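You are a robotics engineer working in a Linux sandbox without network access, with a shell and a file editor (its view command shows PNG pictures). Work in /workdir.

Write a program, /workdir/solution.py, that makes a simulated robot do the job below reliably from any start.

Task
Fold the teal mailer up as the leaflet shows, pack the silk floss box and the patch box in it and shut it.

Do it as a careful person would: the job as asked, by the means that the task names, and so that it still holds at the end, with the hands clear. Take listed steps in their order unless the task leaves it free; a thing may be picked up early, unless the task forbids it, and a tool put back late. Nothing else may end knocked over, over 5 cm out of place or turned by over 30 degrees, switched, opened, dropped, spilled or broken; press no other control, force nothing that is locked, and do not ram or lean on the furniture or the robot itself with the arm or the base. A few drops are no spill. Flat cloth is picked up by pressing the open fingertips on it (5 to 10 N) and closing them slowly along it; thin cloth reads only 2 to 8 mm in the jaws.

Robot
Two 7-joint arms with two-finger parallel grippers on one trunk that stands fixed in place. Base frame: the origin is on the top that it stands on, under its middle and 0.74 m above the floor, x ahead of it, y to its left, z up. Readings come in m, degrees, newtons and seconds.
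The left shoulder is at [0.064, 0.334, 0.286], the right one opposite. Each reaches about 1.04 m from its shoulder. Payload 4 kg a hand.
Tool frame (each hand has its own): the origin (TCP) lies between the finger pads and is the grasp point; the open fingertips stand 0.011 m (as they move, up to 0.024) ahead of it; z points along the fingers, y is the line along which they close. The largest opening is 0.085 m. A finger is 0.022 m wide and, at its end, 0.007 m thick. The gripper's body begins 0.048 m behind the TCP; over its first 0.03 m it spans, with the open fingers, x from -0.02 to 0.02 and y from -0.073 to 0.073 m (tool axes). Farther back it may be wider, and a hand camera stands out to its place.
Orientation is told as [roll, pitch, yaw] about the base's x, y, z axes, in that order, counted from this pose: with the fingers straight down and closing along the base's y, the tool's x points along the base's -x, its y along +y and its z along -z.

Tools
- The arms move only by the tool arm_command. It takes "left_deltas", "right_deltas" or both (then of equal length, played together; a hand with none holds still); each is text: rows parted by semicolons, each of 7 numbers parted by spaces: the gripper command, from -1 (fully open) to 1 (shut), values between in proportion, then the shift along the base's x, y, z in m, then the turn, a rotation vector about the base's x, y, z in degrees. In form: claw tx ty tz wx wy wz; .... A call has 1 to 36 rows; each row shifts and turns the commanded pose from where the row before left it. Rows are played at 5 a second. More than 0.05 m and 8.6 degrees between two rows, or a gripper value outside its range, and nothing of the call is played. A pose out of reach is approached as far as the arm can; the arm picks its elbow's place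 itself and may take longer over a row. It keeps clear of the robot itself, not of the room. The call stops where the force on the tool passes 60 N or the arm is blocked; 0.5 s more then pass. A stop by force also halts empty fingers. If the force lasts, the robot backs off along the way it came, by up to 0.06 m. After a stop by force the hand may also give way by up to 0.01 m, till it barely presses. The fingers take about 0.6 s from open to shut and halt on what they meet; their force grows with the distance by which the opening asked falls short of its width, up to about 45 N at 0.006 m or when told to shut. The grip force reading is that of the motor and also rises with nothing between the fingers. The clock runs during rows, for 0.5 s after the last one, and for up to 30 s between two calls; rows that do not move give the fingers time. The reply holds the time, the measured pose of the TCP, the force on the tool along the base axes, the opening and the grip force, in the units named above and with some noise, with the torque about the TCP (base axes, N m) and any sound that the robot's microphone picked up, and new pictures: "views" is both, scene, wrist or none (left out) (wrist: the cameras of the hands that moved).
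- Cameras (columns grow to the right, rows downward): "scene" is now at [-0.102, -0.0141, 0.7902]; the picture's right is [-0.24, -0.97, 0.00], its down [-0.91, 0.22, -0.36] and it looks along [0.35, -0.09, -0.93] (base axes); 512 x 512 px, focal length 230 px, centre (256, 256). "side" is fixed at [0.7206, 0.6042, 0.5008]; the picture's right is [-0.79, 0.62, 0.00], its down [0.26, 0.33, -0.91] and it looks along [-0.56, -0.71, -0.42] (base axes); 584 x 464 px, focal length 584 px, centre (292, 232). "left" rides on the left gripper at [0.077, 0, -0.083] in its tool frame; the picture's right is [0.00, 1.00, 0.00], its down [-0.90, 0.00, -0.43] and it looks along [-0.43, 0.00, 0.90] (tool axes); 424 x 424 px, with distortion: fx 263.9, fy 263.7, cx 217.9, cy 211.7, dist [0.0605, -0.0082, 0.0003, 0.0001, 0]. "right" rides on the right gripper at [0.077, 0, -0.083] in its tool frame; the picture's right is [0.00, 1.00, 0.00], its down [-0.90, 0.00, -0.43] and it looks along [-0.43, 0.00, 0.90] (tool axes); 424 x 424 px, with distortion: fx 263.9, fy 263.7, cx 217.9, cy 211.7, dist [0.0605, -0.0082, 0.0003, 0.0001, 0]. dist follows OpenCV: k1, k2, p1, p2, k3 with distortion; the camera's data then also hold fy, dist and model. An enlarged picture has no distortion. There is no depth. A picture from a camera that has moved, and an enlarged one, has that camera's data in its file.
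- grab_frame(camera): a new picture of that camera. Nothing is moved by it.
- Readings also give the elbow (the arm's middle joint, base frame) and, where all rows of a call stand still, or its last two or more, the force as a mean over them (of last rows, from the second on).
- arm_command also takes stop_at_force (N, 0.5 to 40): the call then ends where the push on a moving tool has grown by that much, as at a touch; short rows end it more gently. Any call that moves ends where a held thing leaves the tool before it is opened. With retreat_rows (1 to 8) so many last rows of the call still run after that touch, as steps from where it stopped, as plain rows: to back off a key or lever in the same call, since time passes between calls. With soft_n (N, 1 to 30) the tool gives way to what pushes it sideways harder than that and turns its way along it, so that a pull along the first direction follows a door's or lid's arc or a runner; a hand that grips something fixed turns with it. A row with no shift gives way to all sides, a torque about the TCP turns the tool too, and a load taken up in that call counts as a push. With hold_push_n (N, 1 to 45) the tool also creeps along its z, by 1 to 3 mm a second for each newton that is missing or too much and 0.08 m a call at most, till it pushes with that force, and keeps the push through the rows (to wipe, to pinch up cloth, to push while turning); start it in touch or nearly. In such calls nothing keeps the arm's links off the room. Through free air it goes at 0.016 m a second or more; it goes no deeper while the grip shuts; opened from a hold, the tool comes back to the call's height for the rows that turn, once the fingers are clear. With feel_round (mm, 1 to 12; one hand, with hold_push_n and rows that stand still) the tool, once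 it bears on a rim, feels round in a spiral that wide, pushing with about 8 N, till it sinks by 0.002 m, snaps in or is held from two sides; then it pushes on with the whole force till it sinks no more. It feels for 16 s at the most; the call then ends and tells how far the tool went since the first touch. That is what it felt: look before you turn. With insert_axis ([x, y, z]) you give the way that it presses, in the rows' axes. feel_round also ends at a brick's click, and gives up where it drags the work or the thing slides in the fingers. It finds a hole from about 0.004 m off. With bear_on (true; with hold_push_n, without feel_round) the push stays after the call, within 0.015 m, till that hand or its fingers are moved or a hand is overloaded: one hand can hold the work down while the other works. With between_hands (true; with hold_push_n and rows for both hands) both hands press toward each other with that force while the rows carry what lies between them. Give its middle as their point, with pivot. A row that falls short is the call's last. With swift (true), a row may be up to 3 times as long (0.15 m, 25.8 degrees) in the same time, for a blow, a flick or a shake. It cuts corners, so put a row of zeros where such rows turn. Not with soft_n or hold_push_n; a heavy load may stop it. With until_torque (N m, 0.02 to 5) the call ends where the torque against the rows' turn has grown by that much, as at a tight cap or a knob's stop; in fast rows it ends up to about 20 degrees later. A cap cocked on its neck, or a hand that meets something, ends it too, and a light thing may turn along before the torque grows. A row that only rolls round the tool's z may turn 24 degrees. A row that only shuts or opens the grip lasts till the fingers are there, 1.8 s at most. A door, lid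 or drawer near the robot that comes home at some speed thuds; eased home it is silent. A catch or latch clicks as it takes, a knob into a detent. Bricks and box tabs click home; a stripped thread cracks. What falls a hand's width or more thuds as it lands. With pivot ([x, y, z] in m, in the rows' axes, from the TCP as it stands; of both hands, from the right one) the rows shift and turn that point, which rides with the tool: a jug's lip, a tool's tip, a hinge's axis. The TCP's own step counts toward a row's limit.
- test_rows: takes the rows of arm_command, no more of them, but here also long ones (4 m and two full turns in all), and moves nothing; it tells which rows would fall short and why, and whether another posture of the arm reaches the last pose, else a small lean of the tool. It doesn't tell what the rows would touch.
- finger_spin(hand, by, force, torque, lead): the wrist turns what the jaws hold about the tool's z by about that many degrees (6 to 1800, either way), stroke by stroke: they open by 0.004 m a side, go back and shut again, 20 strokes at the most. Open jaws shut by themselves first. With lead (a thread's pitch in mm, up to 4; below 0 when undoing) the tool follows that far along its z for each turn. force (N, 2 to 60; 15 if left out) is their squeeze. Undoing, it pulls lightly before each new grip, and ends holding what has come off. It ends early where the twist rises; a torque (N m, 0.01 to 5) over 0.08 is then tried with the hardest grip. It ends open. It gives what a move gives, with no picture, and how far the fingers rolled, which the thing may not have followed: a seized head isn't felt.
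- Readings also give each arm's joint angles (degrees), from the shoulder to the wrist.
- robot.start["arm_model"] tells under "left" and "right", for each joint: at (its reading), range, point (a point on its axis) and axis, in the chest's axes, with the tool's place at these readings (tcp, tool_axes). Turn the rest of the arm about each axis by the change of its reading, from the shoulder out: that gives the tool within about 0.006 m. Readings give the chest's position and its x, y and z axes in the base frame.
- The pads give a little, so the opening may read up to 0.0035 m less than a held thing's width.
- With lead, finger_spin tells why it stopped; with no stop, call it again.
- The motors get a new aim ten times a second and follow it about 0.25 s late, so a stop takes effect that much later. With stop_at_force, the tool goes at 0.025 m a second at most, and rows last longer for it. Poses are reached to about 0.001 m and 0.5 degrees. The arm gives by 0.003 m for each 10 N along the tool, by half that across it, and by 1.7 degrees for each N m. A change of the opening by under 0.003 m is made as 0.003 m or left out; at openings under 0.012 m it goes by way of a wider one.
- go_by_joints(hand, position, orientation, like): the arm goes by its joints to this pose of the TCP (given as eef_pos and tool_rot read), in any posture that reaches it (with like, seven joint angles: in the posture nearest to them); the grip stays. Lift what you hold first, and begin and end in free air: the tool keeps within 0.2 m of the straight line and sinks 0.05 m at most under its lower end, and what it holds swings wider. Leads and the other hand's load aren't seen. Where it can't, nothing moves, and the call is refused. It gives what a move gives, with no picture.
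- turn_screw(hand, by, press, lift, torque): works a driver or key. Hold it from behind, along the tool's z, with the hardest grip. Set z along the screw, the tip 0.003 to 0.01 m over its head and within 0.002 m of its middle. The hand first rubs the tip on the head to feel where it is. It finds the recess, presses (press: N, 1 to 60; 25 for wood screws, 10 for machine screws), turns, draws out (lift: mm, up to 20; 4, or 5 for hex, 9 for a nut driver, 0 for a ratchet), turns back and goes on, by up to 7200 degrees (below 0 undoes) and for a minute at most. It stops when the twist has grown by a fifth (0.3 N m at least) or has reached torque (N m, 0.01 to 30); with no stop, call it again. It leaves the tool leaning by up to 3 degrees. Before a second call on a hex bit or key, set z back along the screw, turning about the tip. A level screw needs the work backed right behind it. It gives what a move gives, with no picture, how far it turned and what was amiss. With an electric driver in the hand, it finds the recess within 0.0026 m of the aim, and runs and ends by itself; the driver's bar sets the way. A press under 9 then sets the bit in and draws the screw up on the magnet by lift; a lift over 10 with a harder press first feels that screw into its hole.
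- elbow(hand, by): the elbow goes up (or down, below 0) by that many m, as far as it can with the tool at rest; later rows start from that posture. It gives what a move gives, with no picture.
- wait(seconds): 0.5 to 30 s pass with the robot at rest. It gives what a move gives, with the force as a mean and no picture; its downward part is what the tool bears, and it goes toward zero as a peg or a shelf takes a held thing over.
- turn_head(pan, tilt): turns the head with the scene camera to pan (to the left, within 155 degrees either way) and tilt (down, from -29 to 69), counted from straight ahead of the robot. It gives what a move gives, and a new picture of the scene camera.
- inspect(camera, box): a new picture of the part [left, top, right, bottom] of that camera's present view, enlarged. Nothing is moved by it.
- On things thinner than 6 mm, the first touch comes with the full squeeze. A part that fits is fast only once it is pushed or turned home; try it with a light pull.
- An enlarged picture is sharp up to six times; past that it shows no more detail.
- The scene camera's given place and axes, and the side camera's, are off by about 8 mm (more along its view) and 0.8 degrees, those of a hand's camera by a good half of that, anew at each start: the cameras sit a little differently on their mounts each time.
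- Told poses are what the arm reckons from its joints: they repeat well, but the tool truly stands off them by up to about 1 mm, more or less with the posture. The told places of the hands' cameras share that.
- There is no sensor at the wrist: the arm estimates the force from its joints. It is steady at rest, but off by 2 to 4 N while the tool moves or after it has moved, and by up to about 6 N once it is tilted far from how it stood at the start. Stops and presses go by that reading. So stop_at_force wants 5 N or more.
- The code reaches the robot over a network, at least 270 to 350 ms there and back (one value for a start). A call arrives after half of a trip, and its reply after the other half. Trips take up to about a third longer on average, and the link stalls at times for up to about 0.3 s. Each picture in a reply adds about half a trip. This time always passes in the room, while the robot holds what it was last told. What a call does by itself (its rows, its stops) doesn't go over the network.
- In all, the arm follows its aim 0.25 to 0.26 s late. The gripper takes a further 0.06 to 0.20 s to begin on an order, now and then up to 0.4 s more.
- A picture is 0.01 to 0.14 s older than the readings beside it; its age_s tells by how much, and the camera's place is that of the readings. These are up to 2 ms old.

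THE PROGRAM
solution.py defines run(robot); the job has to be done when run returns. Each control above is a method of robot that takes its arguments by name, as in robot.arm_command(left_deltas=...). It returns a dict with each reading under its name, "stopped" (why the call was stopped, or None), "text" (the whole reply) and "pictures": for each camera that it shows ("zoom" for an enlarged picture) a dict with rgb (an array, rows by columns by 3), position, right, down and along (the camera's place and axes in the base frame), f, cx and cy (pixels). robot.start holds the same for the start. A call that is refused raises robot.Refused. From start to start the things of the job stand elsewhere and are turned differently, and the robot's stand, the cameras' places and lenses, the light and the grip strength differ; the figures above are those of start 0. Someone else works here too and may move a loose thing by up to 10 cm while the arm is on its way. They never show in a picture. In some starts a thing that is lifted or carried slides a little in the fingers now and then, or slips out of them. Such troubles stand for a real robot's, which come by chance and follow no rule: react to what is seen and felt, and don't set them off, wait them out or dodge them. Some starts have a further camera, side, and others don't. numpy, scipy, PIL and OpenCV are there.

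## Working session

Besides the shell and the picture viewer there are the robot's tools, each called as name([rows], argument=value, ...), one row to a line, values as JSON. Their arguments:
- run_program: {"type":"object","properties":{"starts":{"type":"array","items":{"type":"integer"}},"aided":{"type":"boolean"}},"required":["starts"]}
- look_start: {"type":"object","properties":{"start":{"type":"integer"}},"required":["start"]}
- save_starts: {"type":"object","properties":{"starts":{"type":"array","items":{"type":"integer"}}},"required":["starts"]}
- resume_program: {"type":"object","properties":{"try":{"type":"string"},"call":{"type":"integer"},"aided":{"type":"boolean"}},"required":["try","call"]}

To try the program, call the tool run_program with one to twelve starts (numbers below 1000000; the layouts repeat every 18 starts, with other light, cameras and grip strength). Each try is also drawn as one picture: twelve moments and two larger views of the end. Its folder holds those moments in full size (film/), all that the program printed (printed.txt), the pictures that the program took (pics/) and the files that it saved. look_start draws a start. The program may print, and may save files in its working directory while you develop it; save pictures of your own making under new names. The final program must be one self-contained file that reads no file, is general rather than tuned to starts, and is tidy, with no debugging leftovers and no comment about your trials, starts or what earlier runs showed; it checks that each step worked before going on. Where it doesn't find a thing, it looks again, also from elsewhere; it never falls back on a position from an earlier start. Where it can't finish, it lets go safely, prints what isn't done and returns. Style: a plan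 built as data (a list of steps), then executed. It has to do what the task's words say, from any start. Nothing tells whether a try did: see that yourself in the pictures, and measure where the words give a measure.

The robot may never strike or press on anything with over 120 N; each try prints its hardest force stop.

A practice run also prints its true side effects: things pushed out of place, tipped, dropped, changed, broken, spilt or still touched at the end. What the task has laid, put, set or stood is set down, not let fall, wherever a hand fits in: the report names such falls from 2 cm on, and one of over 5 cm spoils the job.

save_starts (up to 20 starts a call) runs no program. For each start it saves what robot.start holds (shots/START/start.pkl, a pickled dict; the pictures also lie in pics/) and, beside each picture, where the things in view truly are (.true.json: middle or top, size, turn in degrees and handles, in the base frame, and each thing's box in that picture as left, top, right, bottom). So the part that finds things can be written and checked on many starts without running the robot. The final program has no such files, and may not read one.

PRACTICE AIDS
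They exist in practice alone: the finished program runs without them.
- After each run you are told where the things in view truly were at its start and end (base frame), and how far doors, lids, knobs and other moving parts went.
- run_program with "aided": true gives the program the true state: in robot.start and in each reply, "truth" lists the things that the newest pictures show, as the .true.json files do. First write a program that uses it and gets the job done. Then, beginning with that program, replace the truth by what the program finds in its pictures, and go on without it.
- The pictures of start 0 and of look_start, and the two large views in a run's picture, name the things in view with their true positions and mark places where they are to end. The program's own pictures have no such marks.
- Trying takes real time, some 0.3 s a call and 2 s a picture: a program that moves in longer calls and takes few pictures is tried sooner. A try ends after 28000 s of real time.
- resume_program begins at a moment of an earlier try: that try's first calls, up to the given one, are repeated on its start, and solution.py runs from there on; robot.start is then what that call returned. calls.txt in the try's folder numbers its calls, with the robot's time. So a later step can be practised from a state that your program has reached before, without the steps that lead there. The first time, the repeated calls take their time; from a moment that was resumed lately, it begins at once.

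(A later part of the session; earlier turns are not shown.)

```bash
cd /workdir && cat src/c_arms.py src/d_eyes.py
```

```text
# ---------------------------------------------------------------- arms and hands

HANDS = ("left", "right")
CAMERAS = ("scene", *HANDS)
OTHER = {"left": "right", "right": "left"}
WIDEST = 0.085
PAD_WIDTH, PAD_THICKNESS = 0.022, 0.0047
UPPER_ARM, FOREARM, HAND_LENGTH = 0.4208, 0.3143, 0.3095
POINTING_DOWN = np.diag([-1.0, 1.0, -1.0])

# The post that carries the scene camera: its foot, its bracket and its pole.
POST = joined(rod((0, 0, 0), (0, 0, 0.03), 0.05), rod((-0.06, 0, 0.1), (0.045, 0, 0.1), 0.025),
              rod((-0.02, 0, 0.1), (-0.11, 0, 0.85), 0.028))
# Spheres (tool x, y, z, radius) round the gripper's body, its cameras and the wrist.
HAND_BODY = np.array(
    [(0, 0, -0.085, 0.039), (0, 0, -0.125, 0.044), (0, 0, -0.17, 0.047), (0, 0, -0.215, 0.047),
     (0, 0, -0.26, 0.047), (0, 0, -0.31, 0.06), (0.08, 0, -0.09, 0.024),
     (0.055, 0, -0.115, 0.018), (0.058, 0.028, -0.16, 0.022), (0.058, -0.028, -0.16, 0.022),
     (-0.043, 0, -0.105, 0.021), (0, 0.047, -0.068, 0.018), (0, -0.047, -0.068, 0.018),
     (0, 0.04, -0.09, 0.022), (0, -0.04, -0.09, 0.022)])

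CAMERA_IN_TOOL = np.array([0.077, 0, -0.083])

Pose = namedtuple("Pose", "p R gap")


def tip_reach(gap):
    """How far the fingertips stand ahead of the TCP at this opening."""
    return np.sqrt(0.0575 ** 2 - (gap / 2 - 0.0055) ** 2) - 0.033


def attitude(camera, lean=LEVEL):
    """Tool axes: camera toward one level direction, wrist leaning by another (in degrees)."""
    x = unit(flat(camera))
    return turn(cross(UP, lean)) @ np.c_[x, cross(-UP, x), -UP]


def tip_at(point, R, gap=0.0, x=0.0, y=0.0):
    """The pose that puts the place (x, y) of the plane of the fingertips on a point."""
    return Pose(point - R @ [x, y, tip_reach(gap)], R, gap)


def tip_of(pose, x=0.0, y=0.0):
    return pose.p + pose.R @ [x, y, tip_reach(pose.gap)]


def tip_corners(R, gap=0.0):
    """The outer corners of the fingertips, from the point between them."""
    return np.array([R @ [i * PAD_WIDTH / 2, j * (gap / 2 + PAD_THICKNESS), 0]
                     for i in SIDES for j in SIDES])


def shifted(pose, by):
    return pose._replace(p=pose.p + by)


def backed_off(pose, by):
    return shifted(pose, -by * pose.R[:, 2])


def standing(point, R, gap=0.0):
    """The pose in which the lowest corner of the fingertips is at a point's height."""
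    return tip_at(point - tip_corners(R, gap)[:, 2].min() * UP, R, gap)


def poking(point, R):
    """The pose in which the lowest edge or corner of the shut fingertips is on a point."""
    corners = tip_corners(R)
    weights = np.exp(-corners[:, 2] / 0.001)
    return standing(point - flat(weights @ corners) / weights.sum(), R)


def looking(eye, target, above=UP):
    """The pose in which the hand camera, at `eye`, sees a target clear of the fingers."""
    sight = unit(target - eye)
    across = unit(cross(sight, above))
    pointing = turn(12 * across) @ sight
    R = np.c_[cross(across, pointing), across, pointing]
    return Pose(eye - R @ CAMERA_IN_TOOL, R, 0.0)


def above_table(pose):
    lowest = tip_of(pose)[2] + tip_corners(pose.R, pose.gap)[:, 2].min()
    return shifted(pose, max(0, 0.001 - lowest) * UP)


def hand_spheres(pose):
    reach = tip_reach(pose.gap)
    fingers = [(0, s * (pose.gap / 2 + out), reach - back, radius) for s in SIDES
               for out, back, radius in ((0.002, 0.011, 0.011), (0.006, 0.03, 0.013),
                                         (0.015, 0.052, 0.018))]
    return placed_spheres(np.vstack([fingers, HAND_BODY]), pose.R, pose.p)


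Posture = namedtuple("Posture", "elbow wrist slack zero_roll")


class Arm:
    """One arm, reckoned with its elbow up, and the pose that its hand was last sent to."""

    def __init__(self, start, side):
        model = start["arm_model"][side]
        points = np.array(model["point"]) @ np.array(start["chest axes"]) + start["chest position"]
        self.shoulder = np.r_[points[0, :2], points[1, 2]]
        self.sign = 1 if side == "left" else -1
        self.base = rod(flat(self.shoulder), self.shoulder, 0.052)
        self.parked = Pose(np.array([0.27, self.sign * 0.54, 0.29]), attitude(X), 0.0)
        self.watching = looking(np.array([0.34, self.sign * 0.27, 0.35]), np.array([0.17, 0, 0.05]),
                                X + self.sign * Y)
        self.pose = None
        self.pressing = None
        self.cargo = joined()

    def take(self, spheres, pose):
        """From now on these spheres ride with the hand as they stand to it in this pose."""
        self.cargo = np.c_[(spheres[:, :3] - pose.p) @ pose.R, spheres[:, 3]]

    def posture(self, p, pointing):
        """Elbow and wrist for a hand, with the degrees left to the joints' ends."""
        wrist = p - HAND_LENGTH * pointing
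        span = np.clip(norm(wrist - self.shoulder), 0.12, UPPER_ARM + FOREARM - 1e-3)
        along = unit(wrist - self.shoulder)
        ahead = (UPPER_ARM ** 2 - FOREARM ** 2 + span ** 2) / (2 * span)
        elbow = (self.shoulder + ahead * along
                 + np.sqrt(UPPER_ARM ** 2 - ahead ** 2) * unit(UP - along[2] * along))
        forearm = unit(wrist - elbow)
        bend, cock = np.degrees(np.arccos(np.clip(
            [unit(elbow - self.shoulder) @ forearm, forearm @ pointing], -1, 1)))
        slack = min(145 - bend, bend - 20, 117 - cock, cock - 12,
                    300 * (norm(flat(wrist - self.shoulder)) - 0.12))
        return Posture(elbow, wrist, slack, unit(forearm - (forearm @ pointing) * pointing))

    def roll(self, pose):
        """The angle of the last joint."""
        zero, (camera, _, pointing) = self.posture(pose.p, pose.R[:, 2]).zero_roll, pose.R.T
        return np.degrees(np.arctan2(cross(zero, camera) @ pointing, zero @ camera))

    def slack(self, pose):
        return min(self.posture(pose.p, pose.R[:, 2]).slack, (170 - abs(self.roll(pose))) / 2)

    def links(self, pose):
        elbow, wrist = self.posture(pose.p, pose.R[:, 2])[:2]
        return joined(rod(self.shoulder, elbow, 0.07), rod(elbow, wrist, 0.055))

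    def spheres(self, pose):
        return joined(self.base, self.links(pose), hand_spheres(pose))

    def room(self, pose, obstacles):
        """The least distance of hand and arm from the obstacles and from the arm's own base."""
        hand = joined(hand_spheres(pose), placed_spheres(self.cargo, pose.R, pose.p))
        return min(clearance(joined(hand, self.links(pose)), obstacles), clearance(hand, self.base),
                   (hand[6:, 2] - hand[6:, 3]).min())

    def blend(self, start, end, rolls, swing=False):
        """Poses from start to end, straight or swinging round the base, rolling evenly."""
        angles = [azimuth_of(pose.p - self.shoulder) * swing for pose in (start, end)]
        (p0, z0), (p1, z1) = (np.array([pose.p - self.shoulder, pose.R[:, 2]]) @ turn(angle * UP)
                              for pose, angle in zip((start, end), angles))
        count = int(max(norm(end.p - start.p) / 0.04, abs(rolls[1] - rolls[0]) / 15,
                        abs(angles[1] - angles[0]) / 8, norm(z1 - z0) / 0.12)) + 1
        poses = []
        for k in np.arange(1, count) / count:
            swung = turn(np.interp(k, (0, 1), angles) * UP)
            p, z = self.shoulder + swung @ (p0 + k * (p1 - p0)), swung @ unit(z0 + k * (z1 - z0))
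            x = turn(z * np.interp(k, (0, 1), rolls)) @ self.posture(p, z).zero_roll
            poses.append(Pose(p, np.c_[x, cross(z, x), z], end.gap))
        return poses + [end]


class Rig:
    """Moves both hands through lists of absolute poses and keeps what the robot reports."""

    def __init__(self, robot):
        self.robot = robot
        self.reading = robot.start
        self.arms = {side: Arm(robot.start, side) for side in HANDS}
        self.furniture = joined()
        self.heard = ""
        for side, arm in self.arms.items():
            arm.pose = self.measured(side)

    def note(self, reply):
        self.reading = reply
        self.heard += reply["text"]
        return reply

    def wait(self, seconds):
        self.note(self.robot.wait(seconds=seconds))

    def measured(self, side):
        R = Rotation.from_euler("xyz", self.reading[side + "_tool_rot"], degrees=True).as_matrix()
        return Pose(np.array(self.reading[side + "_eef_pos"]), R @ POINTING_DOWN,
                    float(np.clip(self.reading[side + "_finger_gap"], 0, WIDEST)))

    def lag(self, side):
        """How far the hand is held off its commanded place: the arm's spring tells the load."""
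        return self.measured(side).p - self.arms[side].pose.p

    def steps(self, side, path, step):
        """The path cut into poses that are one row apart."""
        pose, poses = self.arms[side].pose, []
        for goal in path:
            spin = turn_between(pose.R, goal.R)
            count = max(1, int(np.ceil(max(norm(goal.p - pose.p) / step, norm(spin) / 8.4) - 1e-6)))
            poses += [Pose(pose.p + k * (goal.p - pose.p), turn(k * spin) @ pose.R, goal.gap)
                      for k in np.arange(1, count + 1) / count]
            pose = goal
        return poses

    def play(self, side, path, step=0.03, **options):
        """Follow a path, `step` metres a row; tells why the hand was stopped, if it was.

        Card that slides off the fingers ends a call too; then the rest is played."""
        arm, stops = self.arms[side], 0
        while path:
            path = self.steps(side, path, step)
            poses = [arm.pose] + path[:36]
            shifts = np.diff(np.round([pose.p - arm.pose.p for pose in poses], 4), axis=0)
            rows = [np.r_[1 - 2 * b.gap / WIDEST, shift, turn_between(a.R, b.R)]
                    for a, b, shift in zip(poses, poses[1:], shifts)]
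            text = "; ".join(" ".join(f"{v:.5f}" for v in row) for row in rows)
            reply = self.note(self.robot.arm_command(
                **{side + "_deltas": text}, views="none", **options))
            stopped = reply["stopped"]
            if "out of reach" in reply["text"] and norm(self.measured(side).p - poses[-1].p) > 0.004:
                stopped = stopped or "out of reach"
            if not stopped:
                arm.pose, path = poses[-1]._replace(p=arm.pose.p + shifts.sum(0)), path[36:]
                continue
            row = re.search(r"row (\d+)", stopped)
            done = min(int(row.group(1)), len(rows)) - 1 if row else 0
            arm.pose, stops = self.measured(side)._replace(gap=path[done].gap), stops + 1
            if "left the tool" not in stopped or len(arm.cargo) or stops > 5:
                return stopped
            if not arm.pressing:
                self.keep_pressing(OTHER[side])
            path = path[done:]
        return None

    def move(self, side, path, step=0.03):
        stopped = self.play(side, path, step)
        if stopped:
            raise Failure(f"the {side} hand was stopped: {stopped}")

    def withdraw(self, side, by, gap=None, step=0.02):
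        """Back the hand off from where it is."""
        pose, self.arms[side].pressing = self.arms[side].pose, None
        self.play(side, [Pose(self.measured(side).p + by, pose.R, pose.gap if gap is None else gap)],
                  step)

    def obstacles(self, side, *things, alone=False):
        other = self.arms[OTHER[side]]
        return joined(POST, self.furniture, other.spheres(other.parked if alone else other.pose),
                      *things)

    def fits(self, side, poses, *things, room=0.008, alone=False):
        """Whether the arm can take these poses; `alone` reckons with the other one parked."""
        arm = self.arms[side]
        if any(arm.slack(pose) < 2 for pose in poses):
            return False
        obstacles = self.obstacles(side, *things, alone=alone)
        return all(arm.room(pose, obstacles) > room for pose in poses)

    def routes(self, side, goal):
        """Ways to a pose: straight, then ever higher and wider arches."""
        arm = self.arms[side]
        start = arm.pose._replace(gap=goal.gap)
        roll = arm.roll(start)
        roll += 360 * round((arm.sign * self.reading[side + "_joint angles"][6] - roll) / 360)
        rolls = (roll, arm.roll(goal))
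        yield arm.blend(start, goal, rolls)
        for height, bulge, swing in itertools.product(
                (0.12, 0.2, 0.28), (0, 0.08, 0.16), (False, True)):
            a, b = (shifted(pose, max(0, height - pose.p[2]) * UP) for pose in (start, goal))
            turns = (roll + wrap(arm.roll(a) - roll), rolls[1] + wrap(arm.roll(b) - rolls[1]))
            over = arm.blend(a, b, turns, swing)
            over = [shifted(pose, bulge * sin(180 * (i + 1) / len(over)) * X)
                    for i, pose in enumerate(over)]
            yield (arm.blend(start, a, (roll, turns[0])) + over
                   + arm.blend(b, goal, (turns[1], rolls[1])))
        chance = np.random.default_rng(0)
        for _ in range(150):
            a, b = (Pose(pose.p - chance.uniform(0.02, 0.2) * pose.R[:, 2] + chance.normal(0, 0.04, 3),
                         turn(chance.normal(0, 12, 3)) @ pose.R, goal.gap) for pose in (start, goal))
            turns = (roll + wrap(arm.roll(a) - roll), rolls[1] + wrap(arm.roll(b) - rolls[1]))
            yield (arm.blend(start, a, (roll, turns[0])) + arm.blend(a, b, turns, chance.random() < 0.5)
                   + arm.blend(b, goal, (turns[1], rolls[1])))

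    def find_route(self, side, goal, *things):
        """The roomiest way to a pose, clear of the robot, the furniture and the things, or None."""
        arm, obstacles = self.arms[side], self.obstacles(side, *things)

        def margin(pose):
            return min(arm.room(pose, obstacles), arm.slack(pose) / 450)

        ends = [(pose.p, margin(pose) - 0.002) for pose in (arm.pose._replace(gap=goal.gap), goal)]
        best = (-0.016, None)
        for route in self.routes(side, goal):
            merit = np.inf
            for pose in route:
                wanted = min(0.02, *(had + 0.1 * norm(pose.p - p) for p, had in ends))
                merit = min(merit, margin(pose) - wanted)
                if merit <= best[0]:
                    break
            best = max(best, (merit, route), key=lambda entry: entry[0])
            if merit >= 0:
                break
        if best[0] < 0: print('TIGHT',side,round(best[0],4),arm.pose.p,goal.p) #DBG
        return best[1]

    def travel(self, side, goal, *things):
        route = self.find_route(side, goal, *things)
        if not route:
            raise Failure(f"no free way for the {side} hand")
        self.move(side, route, 0.048)

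    def is_near(self, side, pose, distance):
        now = self.arms[side].pose
        return norm(now.p - pose.p) + norm(turn_between(now.R, pose.R)) / 500 < distance

    def go(self, side, goal, *things):
        """Travel to a pose; the other hand is parked first if it is in the way."""
        if self.is_near(side, goal, 0.004):
            return
        route = self.fits(side, [goal], room=0.002) and self.find_route(side, goal, *things)
        if route:
            self.move(side, route, 0.048)
        else:
            self.travel(OTHER[side], self.arms[OTHER[side]].parked, *things)
            self.travel(side, goal, *things)

    def make_room(self, side, path, *things):
        """Park the other hand if this one would meet it on a path."""
        if not self.fits(side, path, room=0.02):
            self.go(OTHER[side], self.arms[OTHER[side]].parked, *things)

    def press(self, side, pose):
        """Bear down where the fingertips just touch in this pose; the arm is the spring."""
        self.move(side, [shifted(pose, 0.006 * UP)])
        self.move(side, [shifted(pose, -0.009 * UP)] * 2, 0.005)
        self.arms[side].pressing = self.arms[side].pose

    def keep_pressing(self, side):
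        """A stop takes the load off both arms, so a hand that holds the work presses anew."""
        arm = self.arms[side]
        arm.pose = self.measured(side)._replace(gap=arm.pose.gap)
        if arm.pressing:
            self.play(side, [arm.pressing], 0.005)


    def let_go(self):
        """Put down what the hands hold and draw them back from whatever they touch."""
        for side in sorted(HANDS, key=lambda side: self.arms[side].pressing is not None):
            arm, pose = self.arms[side], self.measured(side)
            if len(arm.cargo) and pose.gap > 0.04:
                height = placed_spheres(arm.cargo, pose.R, pose.p)[:, 2].min() - 0.008
                self.play(side, [shifted(arm.pose, -height * UP)], 0.01, stop_at_force=8)
            arm.cargo = joined()
            if pose.p[2] < 0.26:
                gripping = pose.gap > arm.pose.gap + 0.0015
                self.withdraw(side, LEVEL, min(WIDEST, pose.gap + 0.012 * gripping))
                self.withdraw(side, 0.04 * UP - 0.04 * pose.R[:, 2])


# ---------------------------------------------------------------- cameras

# axes: right, down, along; robot: spheres round those of its parts that may hide something
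View = namedtuple("View", "camera rgb position axes f centre robot")


def view_of(camera, picture, robot=None):
    return View(camera, picture["rgb"], np.array(picture["position"]),
                np.array([picture["right"], picture["down"], picture["along"]]),
                picture["f"], np.array([picture["cx"], picture["cy"]]), robot)


def project(view, points):
    local = (points - view.position) @ view.axes.T
    return view.centre + view.f * local[..., :2] / np.maximum(local[..., 2:], 0.01)


def corrected(view, error):
    """A view whose camera sits off its told place by a shift and a turn in its own axes."""
    return view._replace(position=view.position + error[:3] @ view.axes,
                         axes=turn(error[3:]) @ view.axes)


class Eyes:
    """Takes undistorted pictures of parts of the room, with the cameras' errors taken out."""

    def __init__(self, rig):
        self.rig = rig
        self.errors = {camera: np.zeros(6) for camera in CAMERAS}
        self.frames = {side: view_of(side, rig.robot.grab_frame(camera=side)["pictures"][side])
                       for side in HANDS}
        self.held = {side: rig.measured(side) for side in HANDS}
        self.turn_head(0)

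    def turn_head(self, pan):
        reply = self.rig.note(self.rig.robot.turn_head(pan=pan, tilt=69))
        self.frames["scene"] = view_of("scene", reply["pictures"]["scene"])

    def frame(self, camera):
        """The camera's whole view, from where it is now."""
        frame = self.frames[camera]
        if camera in HANDS:
            then, now = self.held[camera], self.rig.measured(camera)
            spin = now.R @ then.R.T
            return frame._replace(position=now.p + spin @ (frame.position - then.p),
                                  axes=frame.axes @ spin.T)
        return frame

    def snapshot(self, camera, points=None):
        """A picture of all the camera's view, or of the part that holds these points."""
        rig, frame = self.rig, self.frame(camera)
        size = len(frame.rgb)
        pixels = np.array([[0, 0], [size, size]]) if points is None else project(frame, points)
        low, high = np.clip([pixels.min(0), pixels.max(0)], 0, size)
        span = int(np.clip(max(high - low), size / 5, size))
        corner = np.clip((low + high - span) / 2, 0, size - span).astype(int).tolist()
        reply = rig.robot.inspect(camera=camera, box=corner + [v + span for v in corner])
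        robot = joined(POST, *(arm.spheres(rig.measured(side)) for side, arm in rig.arms.items()))
        return corrected(view_of(camera, reply["pictures"]["zoom"], robot), self.errors[camera])
```

```bash
cd /workdir && cat src/e_push.py src/e_skill.py src/e_wall.py src/f_carry.py
```

```text
# ---------------------------------------------------------------- sliding the flat blank

BALANCE = np.array([0.0, 0.055, 0.0])       # where the flat blank's weight acts
GYRATION = 0.125                            # mean lever of its friction on the table
FREE_STRIP = (-0.07, 0.36)                  # depths of the table that the blank may cover
DRAG_YIELD = 0.55                           # how much of a pressed fingertip's way it follows
# Places on the right half of the rim where a fingertip can push: x, y, the inward direction
# and how far from it the push may point without slipping.
PUSH_PLACES = (
    (0.03, -0.1035, 90, 18), (0.06, -0.1035, 90, 18), (0.085, -0.1015, 90, 15),
    (0.1227, -0.068, 180, 18), (0.1227, -0.0487, 135, 45), (0.16, -0.0434, 90, 18),
    (0.183, -0.0424, 90, 18), (0.2007, -0.024, 180, 15), (0.2007, 0.024, 180, 15),
    (0.183, 0.0424, 270, 18), (0.16, 0.0434, 270, 18), (0.1227, 0.0487, 225, 45),
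    (0.1227, 0.068, 180, 15), (0.1193, 0.158, 180, 12), (0.10, 0.178, 251, 18),
    (0.067, 0.215, 180, 18), (0.03, 0.2455, 270, 18), (0.0, 0.2455, 270, 18))
Push = namedtuple("Push", "point inward direction length shift spin")


def blank_pushes():
    """Every push, with the shift of the balance point and the spin that follow from it."""
    pushes = []
    for (x, y, inward, spread), s in itertools.product(PUSH_PLACES, SIDES):
        point, mirror = np.array([s * x, y, 0.0]), [s, 1, 1]
        for slant in np.linspace(-spread, spread, 3 if spread < 30 else 7):
            force = heading(inward + slant) * mirror
            rate = cross(point - BALANCE, force)[2] / GYRATION ** 2
            velocity = force + rate * cross(UP, point - BALANCE)
            for length in (0.015, 0.03, 0.05, 0.08, 0.12, 0.17):
                spin = np.degrees(rate * length / norm(velocity))
                if length < 0.09 or abs(spin) > 170 * length:
                    shift = turn(spin / 2 * UP) @ force * length / norm(velocity)
                    pushes.append(Push(point, heading(inward) * mirror, unit(velocity), length,
                                       shift * np.sinc(spin / 360), spin))
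    for azimuth, length in itertools.product(range(0, 360, 15), (0.015, 0.03, 0.05, 0.075)):
        way = heading(azimuth)
        pushes.append(Push(BALANCE, None, way, length / DRAG_YIELD, length * way, 0.0))
    return pushes


def after_push(mailer, push, share=1.0):
    yaw = mailer.yaw + share * push.spin
    shift = (turn((share - 1) * push.spin / 2 * UP) @ push.shift * share
             * np.sinc(share * push.spin / 360) / np.sinc(push.spin / 360))
    return mailer.moved(mailer.at(*(BALANCE + shift)) - turn(yaw * UP) @ BALANCE, yaw)


def distance_left(places, yaws, goal):
    """How far poses of the blank (balance point as a complex number, yaw) are from a goal."""
    return np.hypot(abs(places - complex(*goal.at(*BALANCE)[:2])), 0.0035 * wrap(yaws - goal.yaw))


def ranked_pushes(mailer, goal):
    """The pushes, best first, each judged together with the best one that could follow it."""
    pushes = blank_pushes()
    shifts = np.array([complex(*push.shift[:2]) for push in pushes])
    spins = np.array([push.spin for push in pushes])
    points = np.array([complex(*(push.point - BALANCE)[:2]) for push in pushes])
    rim = (np.vstack([panel.outline for panel in PANELS.values()]) - BALANCE) @ [1, 1j, 0]

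    def outside(places, yaws):
        depths = (places[:, None] + np.exp(1j * np.radians(yaws))[:, None] * rim).real
        return (np.maximum(FREE_STRIP[0] - depths.min(1), 0)
                + np.maximum(depths.max(1) - FREE_STRIP[1], 0))

    place, facing = complex(*mailer.at(*BALANCE)[:2]), complex(*mailer.x[:2])
    places, yaws = place + shifts * facing, mailer.yaw + spins
    facings = np.exp(1j * np.radians(yaws))[:, None]
    behind_post = ((places[:, None] + facings * points).real < 0.11) & (spins != 0)
    second = (distance_left(places[:, None] + facings * shifts, yaws[:, None] + spins, goal)
              + behind_post).min(1)
    first = distance_left(places, yaws, goal)
    cost = (np.minimum(first, 0.5 * first + 0.5 * second + 0.006) + 0.15 * abs(spins) * 0.0035
            + 2 * np.maximum(outside(places, yaws),
                             0.5 * outside((place + places) / 2, mailer.yaw + spins / 2)))
    return [pushes[i] for i in np.argsort(cost)
            if pushes[i].inward is None or mailer.at(*pushes[i].point)[0] > 0.09][:200]


def leans_to_try(amounts=(18, 32)):
    return [LEVEL] + [amount * heading(azimuth) for amount in amounts
                      for azimuth in (0, 45, -45, 90, -90, 135, -135)]


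def pushing_path(mailer, push, facing, lean):
    """A shut hand comes down beside the rim, then goes along with the blank that it pushes."""
    path = []
    for share in np.linspace(0, 1, int(push.length / 0.03) + 2):
        now = after_push(mailer, push, share)
        inward = now.axes @ push.inward
        R = attitude(facing * inward, lean)
        corners = tip_corners(R)
        drop = corners[:, 2].min()
        lead = (corners[corners[:, 2] < drop + 0.0025] @ inward).max()
        path.append(tip_at(now.at(*push.point) - lead * inward - drop * UP, R))
    beside = shifted(path[0], -0.022 * mailer.axes @ push.inward)
    return [shifted(beside, 0.04 * UP), beside] + path


def dragging_path(mailer, push, facing, lean):
    """A shut hand presses on the blank, ahead of the post, and draws it along."""
    way = mailer.axes @ push.direction * push.length
    spots = [mailer.at(x, y, CARD) - 0.2 * way
             for x in (-0.075, -0.04, 0, 0.04, 0.075) for y in np.arange(-0.06, 0.16, 0.03)]
    spot = min(spots, key=lambda p: norm(p + way / 2 - [0.18, 0, 0]))
    down = standing(spot, attitude(facing * Y + 0.5 * X, lean))
    return [shifted(down, by) for by in (0.04 * UP, 0.004 * UP, -0.004 * UP, way - 0.004 * UP)]


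def push_once(job, goal):
    rig, mailer, things = job.rig, job.mailer, job.things()
    busy = sorted(HANDS, key=lambda side: norm(rig.arms[side].pose.p - mailer.middle))
    for push in ranked_pushes(mailer, goal):
        make_path = dragging_path if push.inward is None else pushing_path
        for lean, side, facing in itertools.product(leans_to_try(), busy, SIDES):
            path = make_path(mailer, push, facing, lean)
            rolls = [rig.arms[side].roll(pose) for pose in path]
            if np.ptp(rolls) < 120 and rig.fits(side, path, things, room=0.012, alone=True):
                rig.make_room(side, path, things)
                rig.go(side, path[0], things)
                job.confirm_mailer()
                rig.move(side, path[1:], 0.012)
                job.mailer = after_push(mailer, push)
                rig.withdraw(side, 0.05 * UP - 0.004 * job.mailer.axes @ push.direction)
                print('PUSH',side,push.inward is None,*push.point[:2],*push.direction[:2].round(3),round(push.length,3),*lean[:2].round(),*mailer.middle[:2],mailer.yaw,*job.mailer.middle[:2].round(3),round(job.mailer.yaw)) #DBG
                return
    raise Failure("no hand can push the blank")


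# ---------------------------------------------------------------- holding and folding flaps

TABLE_DEPTH = 0.275     # the table reaches at least this far ahead
Flap = namedtuple("Flap", "crease outward length")      # crease: a point on it, on the table


def swept(rig, side, path, count=7):
    """What an arm passes through on a path, as obstacles."""
    picks = np.unique(np.linspace(0, len(path) - 1, count).round().astype(int))
    return joined(*(rig.arms[side].spheres(path[i]) for i in picks))


def can_follow(rig, side, path, *things):
    rolls = [rig.arms[side].roll(pose) for pose in path]
    return abs(np.diff(rolls)).max() < 120 and rig.fits(side, path, *things, room=0.003, alone=True)


def find_hold(job, side, spots, things):
    """A pose in which this hand can press one of the spots down, or None."""
    arm, obstacles = job.rig.arms[side], joined(POST, job.rig.furniture, things)
    best = (-np.inf, None)
    for amount in (0, 10, 18, 26, 35):
        if best[0] > 0.016 - amount * 3e-4:
            break
        azimuths = np.linspace(0, 360, 1 + int(amount * 0.7), endpoint=False)
        for azimuth, spot, camera in itertools.product(azimuths, spots, (90, -90, 0, 180)):
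            R = attitude(heading(job.mailer.yaw + camera), amount * heading(azimuth))
            pose = poking(spot, R)
            if spot[0] < TABLE_DEPTH - 0.005 and arm.slack(pose) > 4:
                room = min(arm.room(pose, obstacles), 0.016)
                if room > 0.002:
                    best = max(best, (room - amount * 3e-4, pose), key=lambda entry: entry[0])
    return best[1]


def pair_up(job, options, states, *spared):
    """Of the options (path, spots), the first in which one hand can follow the path while the
    other one holds a spot down: (hand, path, hold), or None.

    The holding hand keeps off the mailer in all its states, the working one off what is spared."""
    rig = job.rig
    panels = joined(*(state.spheres() for state in states))
    for path, spots in options:
        for side in sorted(HANDS, key=lambda side: -rig.arms[side].sign * (path[0].p - spots[0])[1]):
            if can_follow(rig, side, path, *spared):
                higher = panels[panels[:, 2] > spots[0][2] + 0.002]
                hold = find_hold(job, OTHER[side], spots, joined(higher, swept(rig, side, path)))
                if hold:
                    return side, path, hold
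    return None


def hold_down(job, side, hold):
    job.rig.go(side, shifted(hold, 0.03 * UP), job.things())
    job.confirm_mailer()
    job.rig.press(side, hold)


@contextmanager
def holding(job, options, states, *spared):
    """One hand holds the mailer down while the other works; gives that hand and its path."""
    rig = job.rig
    found = pair_up(job, options, states, *spared)
    if not found:
        raise Failure("the hands cannot both reach the mailer")
    side, path, hold = found
    print('hold',OTHER[side],job.mailer.axes.T@(tip_of(hold)-job.mailer.middle),hold.R[:,2].round(2),hold.R[:,0].round(1),'work',job.mailer.axes.T@(tip_of(path[0])-job.mailer.middle),path[0].R[:,2].round(2)) #DBG
    hold_down(job, OTHER[side], hold)
    rig.travel(side, path[0], job.things())
    yield side, path[1:]
    rig.travel(side, rig.arms[side].watching, job.things())
    rig.withdraw(OTHER[side], 0.04 * UP)


def flap_pose(flap, across, up, lean, aside):
    """The shut hand with the lower edge of its side that faces the crease at (across, up)."""
    R = turn(cross(UP, flap.outward) * lean) @ attitude(flap.outward, aside)
    low = PAD_THICKNESS * sin(norm(aside))
    return tip_at(flap.crease + across * flap.outward + (up + low) * UP, R, x=-PAD_WIDTH / 2)


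def asides(flap):
    """Leans along the crease, which may bring a flap within reach."""
    along = cross(UP, flap.outward)
    return [amount * along * (1 if along[0] > 0 else -1) for amount in (0, 12, 24, -12, 34)]


FLICK_PRELOAD = 0.008       # how far the hand is sent into a flap's edge
FLICK_DEPTH = 0.0025        # and into the table


def flick_path(flap, aside, angle=60):
    """The fingertips bear on the edge of a flat flap and take it up by friction."""
    path = [flap_pose(flap, flap.length + 0.012, up, 0, aside) for up in (0.03, -FLICK_DEPTH)]
    for t in np.linspace(0, angle, int(angle / 5) + 1):
        path.append(flap_pose(flap, (flap.length - FLICK_PRELOAD) * cos(t),
                              (flap.length - 0.55 * FLICK_PRELOAD) * sin(t) - FLICK_DEPTH * cos(t),
                              min(t, 15), aside))
    return path + [shifted(path[-1], 0.025 * (cos(angle) * flap.outward + sin(angle) * UP))]


def flick_options(job, flap, spots):
    return ((flick_path(flap, aside), spots) for aside in asides(flap)), [job.mailer]


def flick(job, name, flap, spots):
    """Raise a flat flap so far that it stays off the table when it springs back."""
    rig = job.rig
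    with holding(job, *flick_options(job, flap, spots)) as (side, path):
        rig.move(side, path[:2] + path[1:-1], 0.008)
        dbg(job,'peak',side) #DBG
        rig.withdraw(side, path[-1].p - path[-2].p)
        job.expect({name: 24})


def bearing_pose(flap, edge, angle, depth, lean, aside):
    """The shut hand behind a panel that stands at an angle, its tip so far in from the edge.

    `edge` is (across, up) of that edge on the panel's outer face, from the flap's crease."""
    slope = max(angle, 90 - lean)
    across, up = (edge - depth * np.array([cos(slope), sin(slope)])
                  + PAD_WIDTH * max(0, -sin(angle + lean)) * np.array([sin(angle), -cos(angle)]))
    return flap_pose(flap, across, max(up, 0.0005 + PAD_WIDTH * sin(lean)), lean, aside)


def from_outside(flap, path):
    return [shifted(path[0], 0.02 * flap.outward + up * UP) for up in (0.04, 0)] + path


def sweep_path(flap, start, aside, lean, end=170):
    """Push a raised flap up and over."""
    return from_outside(flap, [
        bearing_pose(flap, np.array([flap.length * cos(t) + CARD / 2 * sin(t),
                                     flap.length * sin(t) + CARD / 2 * (1 - cos(t))]),
                     t, 0.013, lean, aside)
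        for t in np.linspace(start, end, int((end - start) / 8) + 2)])


def crease_wall(job, name, options, states):
    """Bend a wall far over and keep it there till it will stand upright by itself."""
    rig = job.rig
    with holding(job, options, states) as (side, path):
        rig.move(side, path[:-6], 0.015)
        rig.move(side, path[-6:], 0.008)
        dbg(job,'peak',side) #DBG
        rig.wait(20)
        rig.move(side, path[-2:max(1, len(path) - 14):-1], 0.02)
        rig.withdraw(side, path[0].p - path[1].p + 0.05 * UP)
        job.expect({name: 88, **{(name + " ear", s): -22 for s in SIDES}})


# ---------------------------------------------------------------- the back wall

BLANK_PLACES = {s: Mailer([0.167, -s * 0.138, 0], s * 55 - 90) for s in SIDES}


def tuck_flap(mailer):
    """The flat tuck flap, and the spots at which the lid can be held down beside it."""
    return (Flap(mailer.at(0, LID_Y + LID), mailer.y, TUCK),
            [mailer.at(0, y, CARD) for y in (0.15, 0.12, 0.17)])


def lift_tuck(job):
    flick(job, "tuck", *tuck_flap(job.mailer))


def back_flap(mailer):
    far = np.sign(mailer.x[0])
    return (Flap(mailer.at(0, HALF_WIDTH), mailer.y, WALL),
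            [mailer.at(far * x, y, CARD)
             for x, y in ((0.12, -0.03), (0.17, -0.025), (0.13, 0), (0.175, 0))])


def lid_swing_path(mailer, flap, aside):
    """Swing lid and back wall up by the tuck flap; the tip slides outward, or the lid buckles."""
    path = []
    for t in (0, 5, 10, *range(15, 126, 10)):
        give = min(t, 13)
        folds = {"back": mailer.folds["back"] * (1 - t / 125) + t, "lid": mailer.folds["lid"] + give,
                 "tuck": max(mailer.folds["tuck"], 20) + 0.7 * give}
        edge = mailer.folded(folds).on("tuck", 0, TUCK_END, -CARD / 2) - flap.crease
        path.append(bearing_pose(flap, np.array([edge @ mailer.y, edge[2]]), sum(folds.values()),
                                 np.interp(t, (0, 10, 125), (0.012, 0.028, 0.014)), 25, aside))
    return from_outside(flap, path)


def back_wall_states(mailer):
    return [mailer.folded({"back": angle}) for angle in (20, 90, 105, 120, 135, 150)]


def lid_swing_options(job):
    flap, spots = back_flap(job.mailer)
    return (((lid_swing_path(job.mailer, flap, aside), spots) for aside in asides(flap)),
            back_wall_states(job.mailer))


def swing_lid_up(job):
    with holding(job, *lid_swing_options(job)) as (side, path):
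        job.rig.move(side, path, 0.025)
        dbg(job,'peak',side) #DBG
        job.rig.move(side, path[-2:7:-1], 0.04)
        job.rig.withdraw(side, 0.02 * job.mailer.y + 0.04 * UP)
        job.expect({"back": 61})


def back_sweep_options(job, start):
    flap, spots = back_flap(job.mailer)
    return (((sweep_path(flap, start, aside, 35), spots) for aside in asides(flap)),
            back_wall_states(job.mailer))


def crease_back_wall(job):
    crease_wall(job, "back", *back_sweep_options(job, job.mailer.folds["back"] - 5))


def back_wall_has_room(job):
    rig, mailer = job.rig, job.mailer
    fixed = joined(POST, rig.furniture, *(arm.base for arm in rig.arms.values()))
    swing = joined(*(mailer.folded({"back": angle}).spheres() for angle in range(10, 151, 10)))
    return (clearance(swing, fixed) > 0.004
            and max(outline[:, 0].max() for outline in mailer.outlines().values()) < 0.38
            and pair_up(job, *flick_options(job, *tuck_flap(mailer)))
            and pair_up(job, *lid_swing_options(job)) and pair_up(job, *back_sweep_options(job, 55)))


# ---------------------------------------------------------------- drawing the mailer by its lid

SIDE_PLACES = {s: Mailer([0.19, -s * 0.03, 0], 90 - s * 30) for s in SIDES}
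LID_PLACES = {s: Mailer([0.19, s * 0.06, 0], 90 - s * 30) for s in SIDES}


def pinch_pose(mailer, name, x, y, facing, gap, slant=0):
    """The hand astride a panel, from its free edge, with the fingertips at its point (x, y)."""
    R = mailer.placings()[name][0]
    normal, inward = facing * R[:, 2], -turn(slant * R[:, 2]) @ R @ PANELS[name].outward
    return tip_at(mailer.on(name, x, y), np.c_[cross(normal, inward), normal, inward], gap)


def mailer_room(job, mailer):
    """How well the mailer keeps off the robot and the furniture."""
    rig = job.rig
    reach = max(outline[:, 0].max() for outline in mailer.outlines().values())
    return min(clearance(mailer.spheres(), joined(POST, *(arm.base for arm in rig.arms.values()))),
               0.385 - reach)


def mailer_route(job, goal, straighter):
    """Places on the way to a goal, for the mailer to pass the post as widely as it can."""
    mailer, spin = job.mailer, wrap(goal.yaw - job.mailer.yaw)
    way = goal.middle - mailer.middle
    shares = np.linspace(0, 1, int(max(abs(spin) / 8, norm(way) / 0.02)) + 3)
    routes = [[mailer.moved(mailer.middle + k ** delay * way + bulge * sin(180 * k) * X,
                            mailer.yaw + k * spin)
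               .folded({"back": np.interp(k, (0, 1), (mailer.folds["back"], 93)),
                        "tuck": mailer.folds["tuck"] - (1 - k) * straighter}) for k in shares]
              for delay in (1, 2, 4) for bulge in (0, 0.02, -0.02)]
    return max(routes, key=lambda route: min(0.015, *(mailer_room(job, m) for m in route[1:-1])))


def draw_to(job, goal):
    """Take the standing lid by its tuck flap and slide the mailer to a place."""
    rig, routes = job.rig, [mailer_route(job, goal, straighter) for straighter in (0, 15)]
    busy = sorted(HANDS, key=lambda side: norm(rig.arms[side].pose.p - job.mailer.middle))
    for slant, route, side, facing in itertools.product((0, 12, -12, 24, -24), routes, busy, SIDES):
        grip = partial(pinch_pose, name="tuck", x=0, y=TUCK_END - 0.025, facing=facing, slant=slant)
        path = [grip(mailer, gap=0) for mailer in route]
        before, after = (grip(mailer, gap=0.06) for mailer in (route[0], route[-1]))
        above = backed_off(before, 0.05)
        if can_follow(rig, side, [above] + path):
            print('draw',side,slant,round(min(mailer_room(job,m) for m in route),3)) #DBG
            rig.make_room(side, path, job.things())
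            rig.go(side, above, job.things())
            job.confirm_mailer()
            rig.move(side, [before, path[0], path[0], path[0]])
            rig.move(side, [shifted(pose, 0.005 * UP) for pose in path] + path[-1:], 0.015)
            rig.withdraw(side, after.p - path[-1].p, after.gap)
            rig.withdraw(side, -0.05 * after.R[:, 2])
            job.mailer = route[-1]
            return
    raise Failure("no hand can draw the mailer to its place")


def right_front_wall(job):
    """Pinching the front wall in an upright hand stands it up straight."""
    rig, mailer = job.rig, job.mailer
    leaning = mailer.on("front", 0, -HALF_WIDTH - 0.04)
    for side, facing in itertools.product(HANDS, SIDES):
        R = attitude(facing * mailer.x, 4 * mailer.y)
        around = tip_at(flat(leaning) + 0.022 * UP, R, 0.045)
        shut = tip_at(mailer.at(0, -HALF_WIDTH, 0.02), R)
        above = shifted(around, 0.06 * UP)
        if rig.fits(side, [above, around, shut], alone=True):
            rig.go(side, above, job.things())
            job.confirm_mailer()
            rig.move(side, [around])
            rig.move(side, [shut] * 4)
            rig.withdraw(side, LEVEL, 0.035)
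            rig.withdraw(side, 0.06 * UP)
            job.expect({"front": 88})
            return
    raise Failure("no hand can reach the front wall")
```

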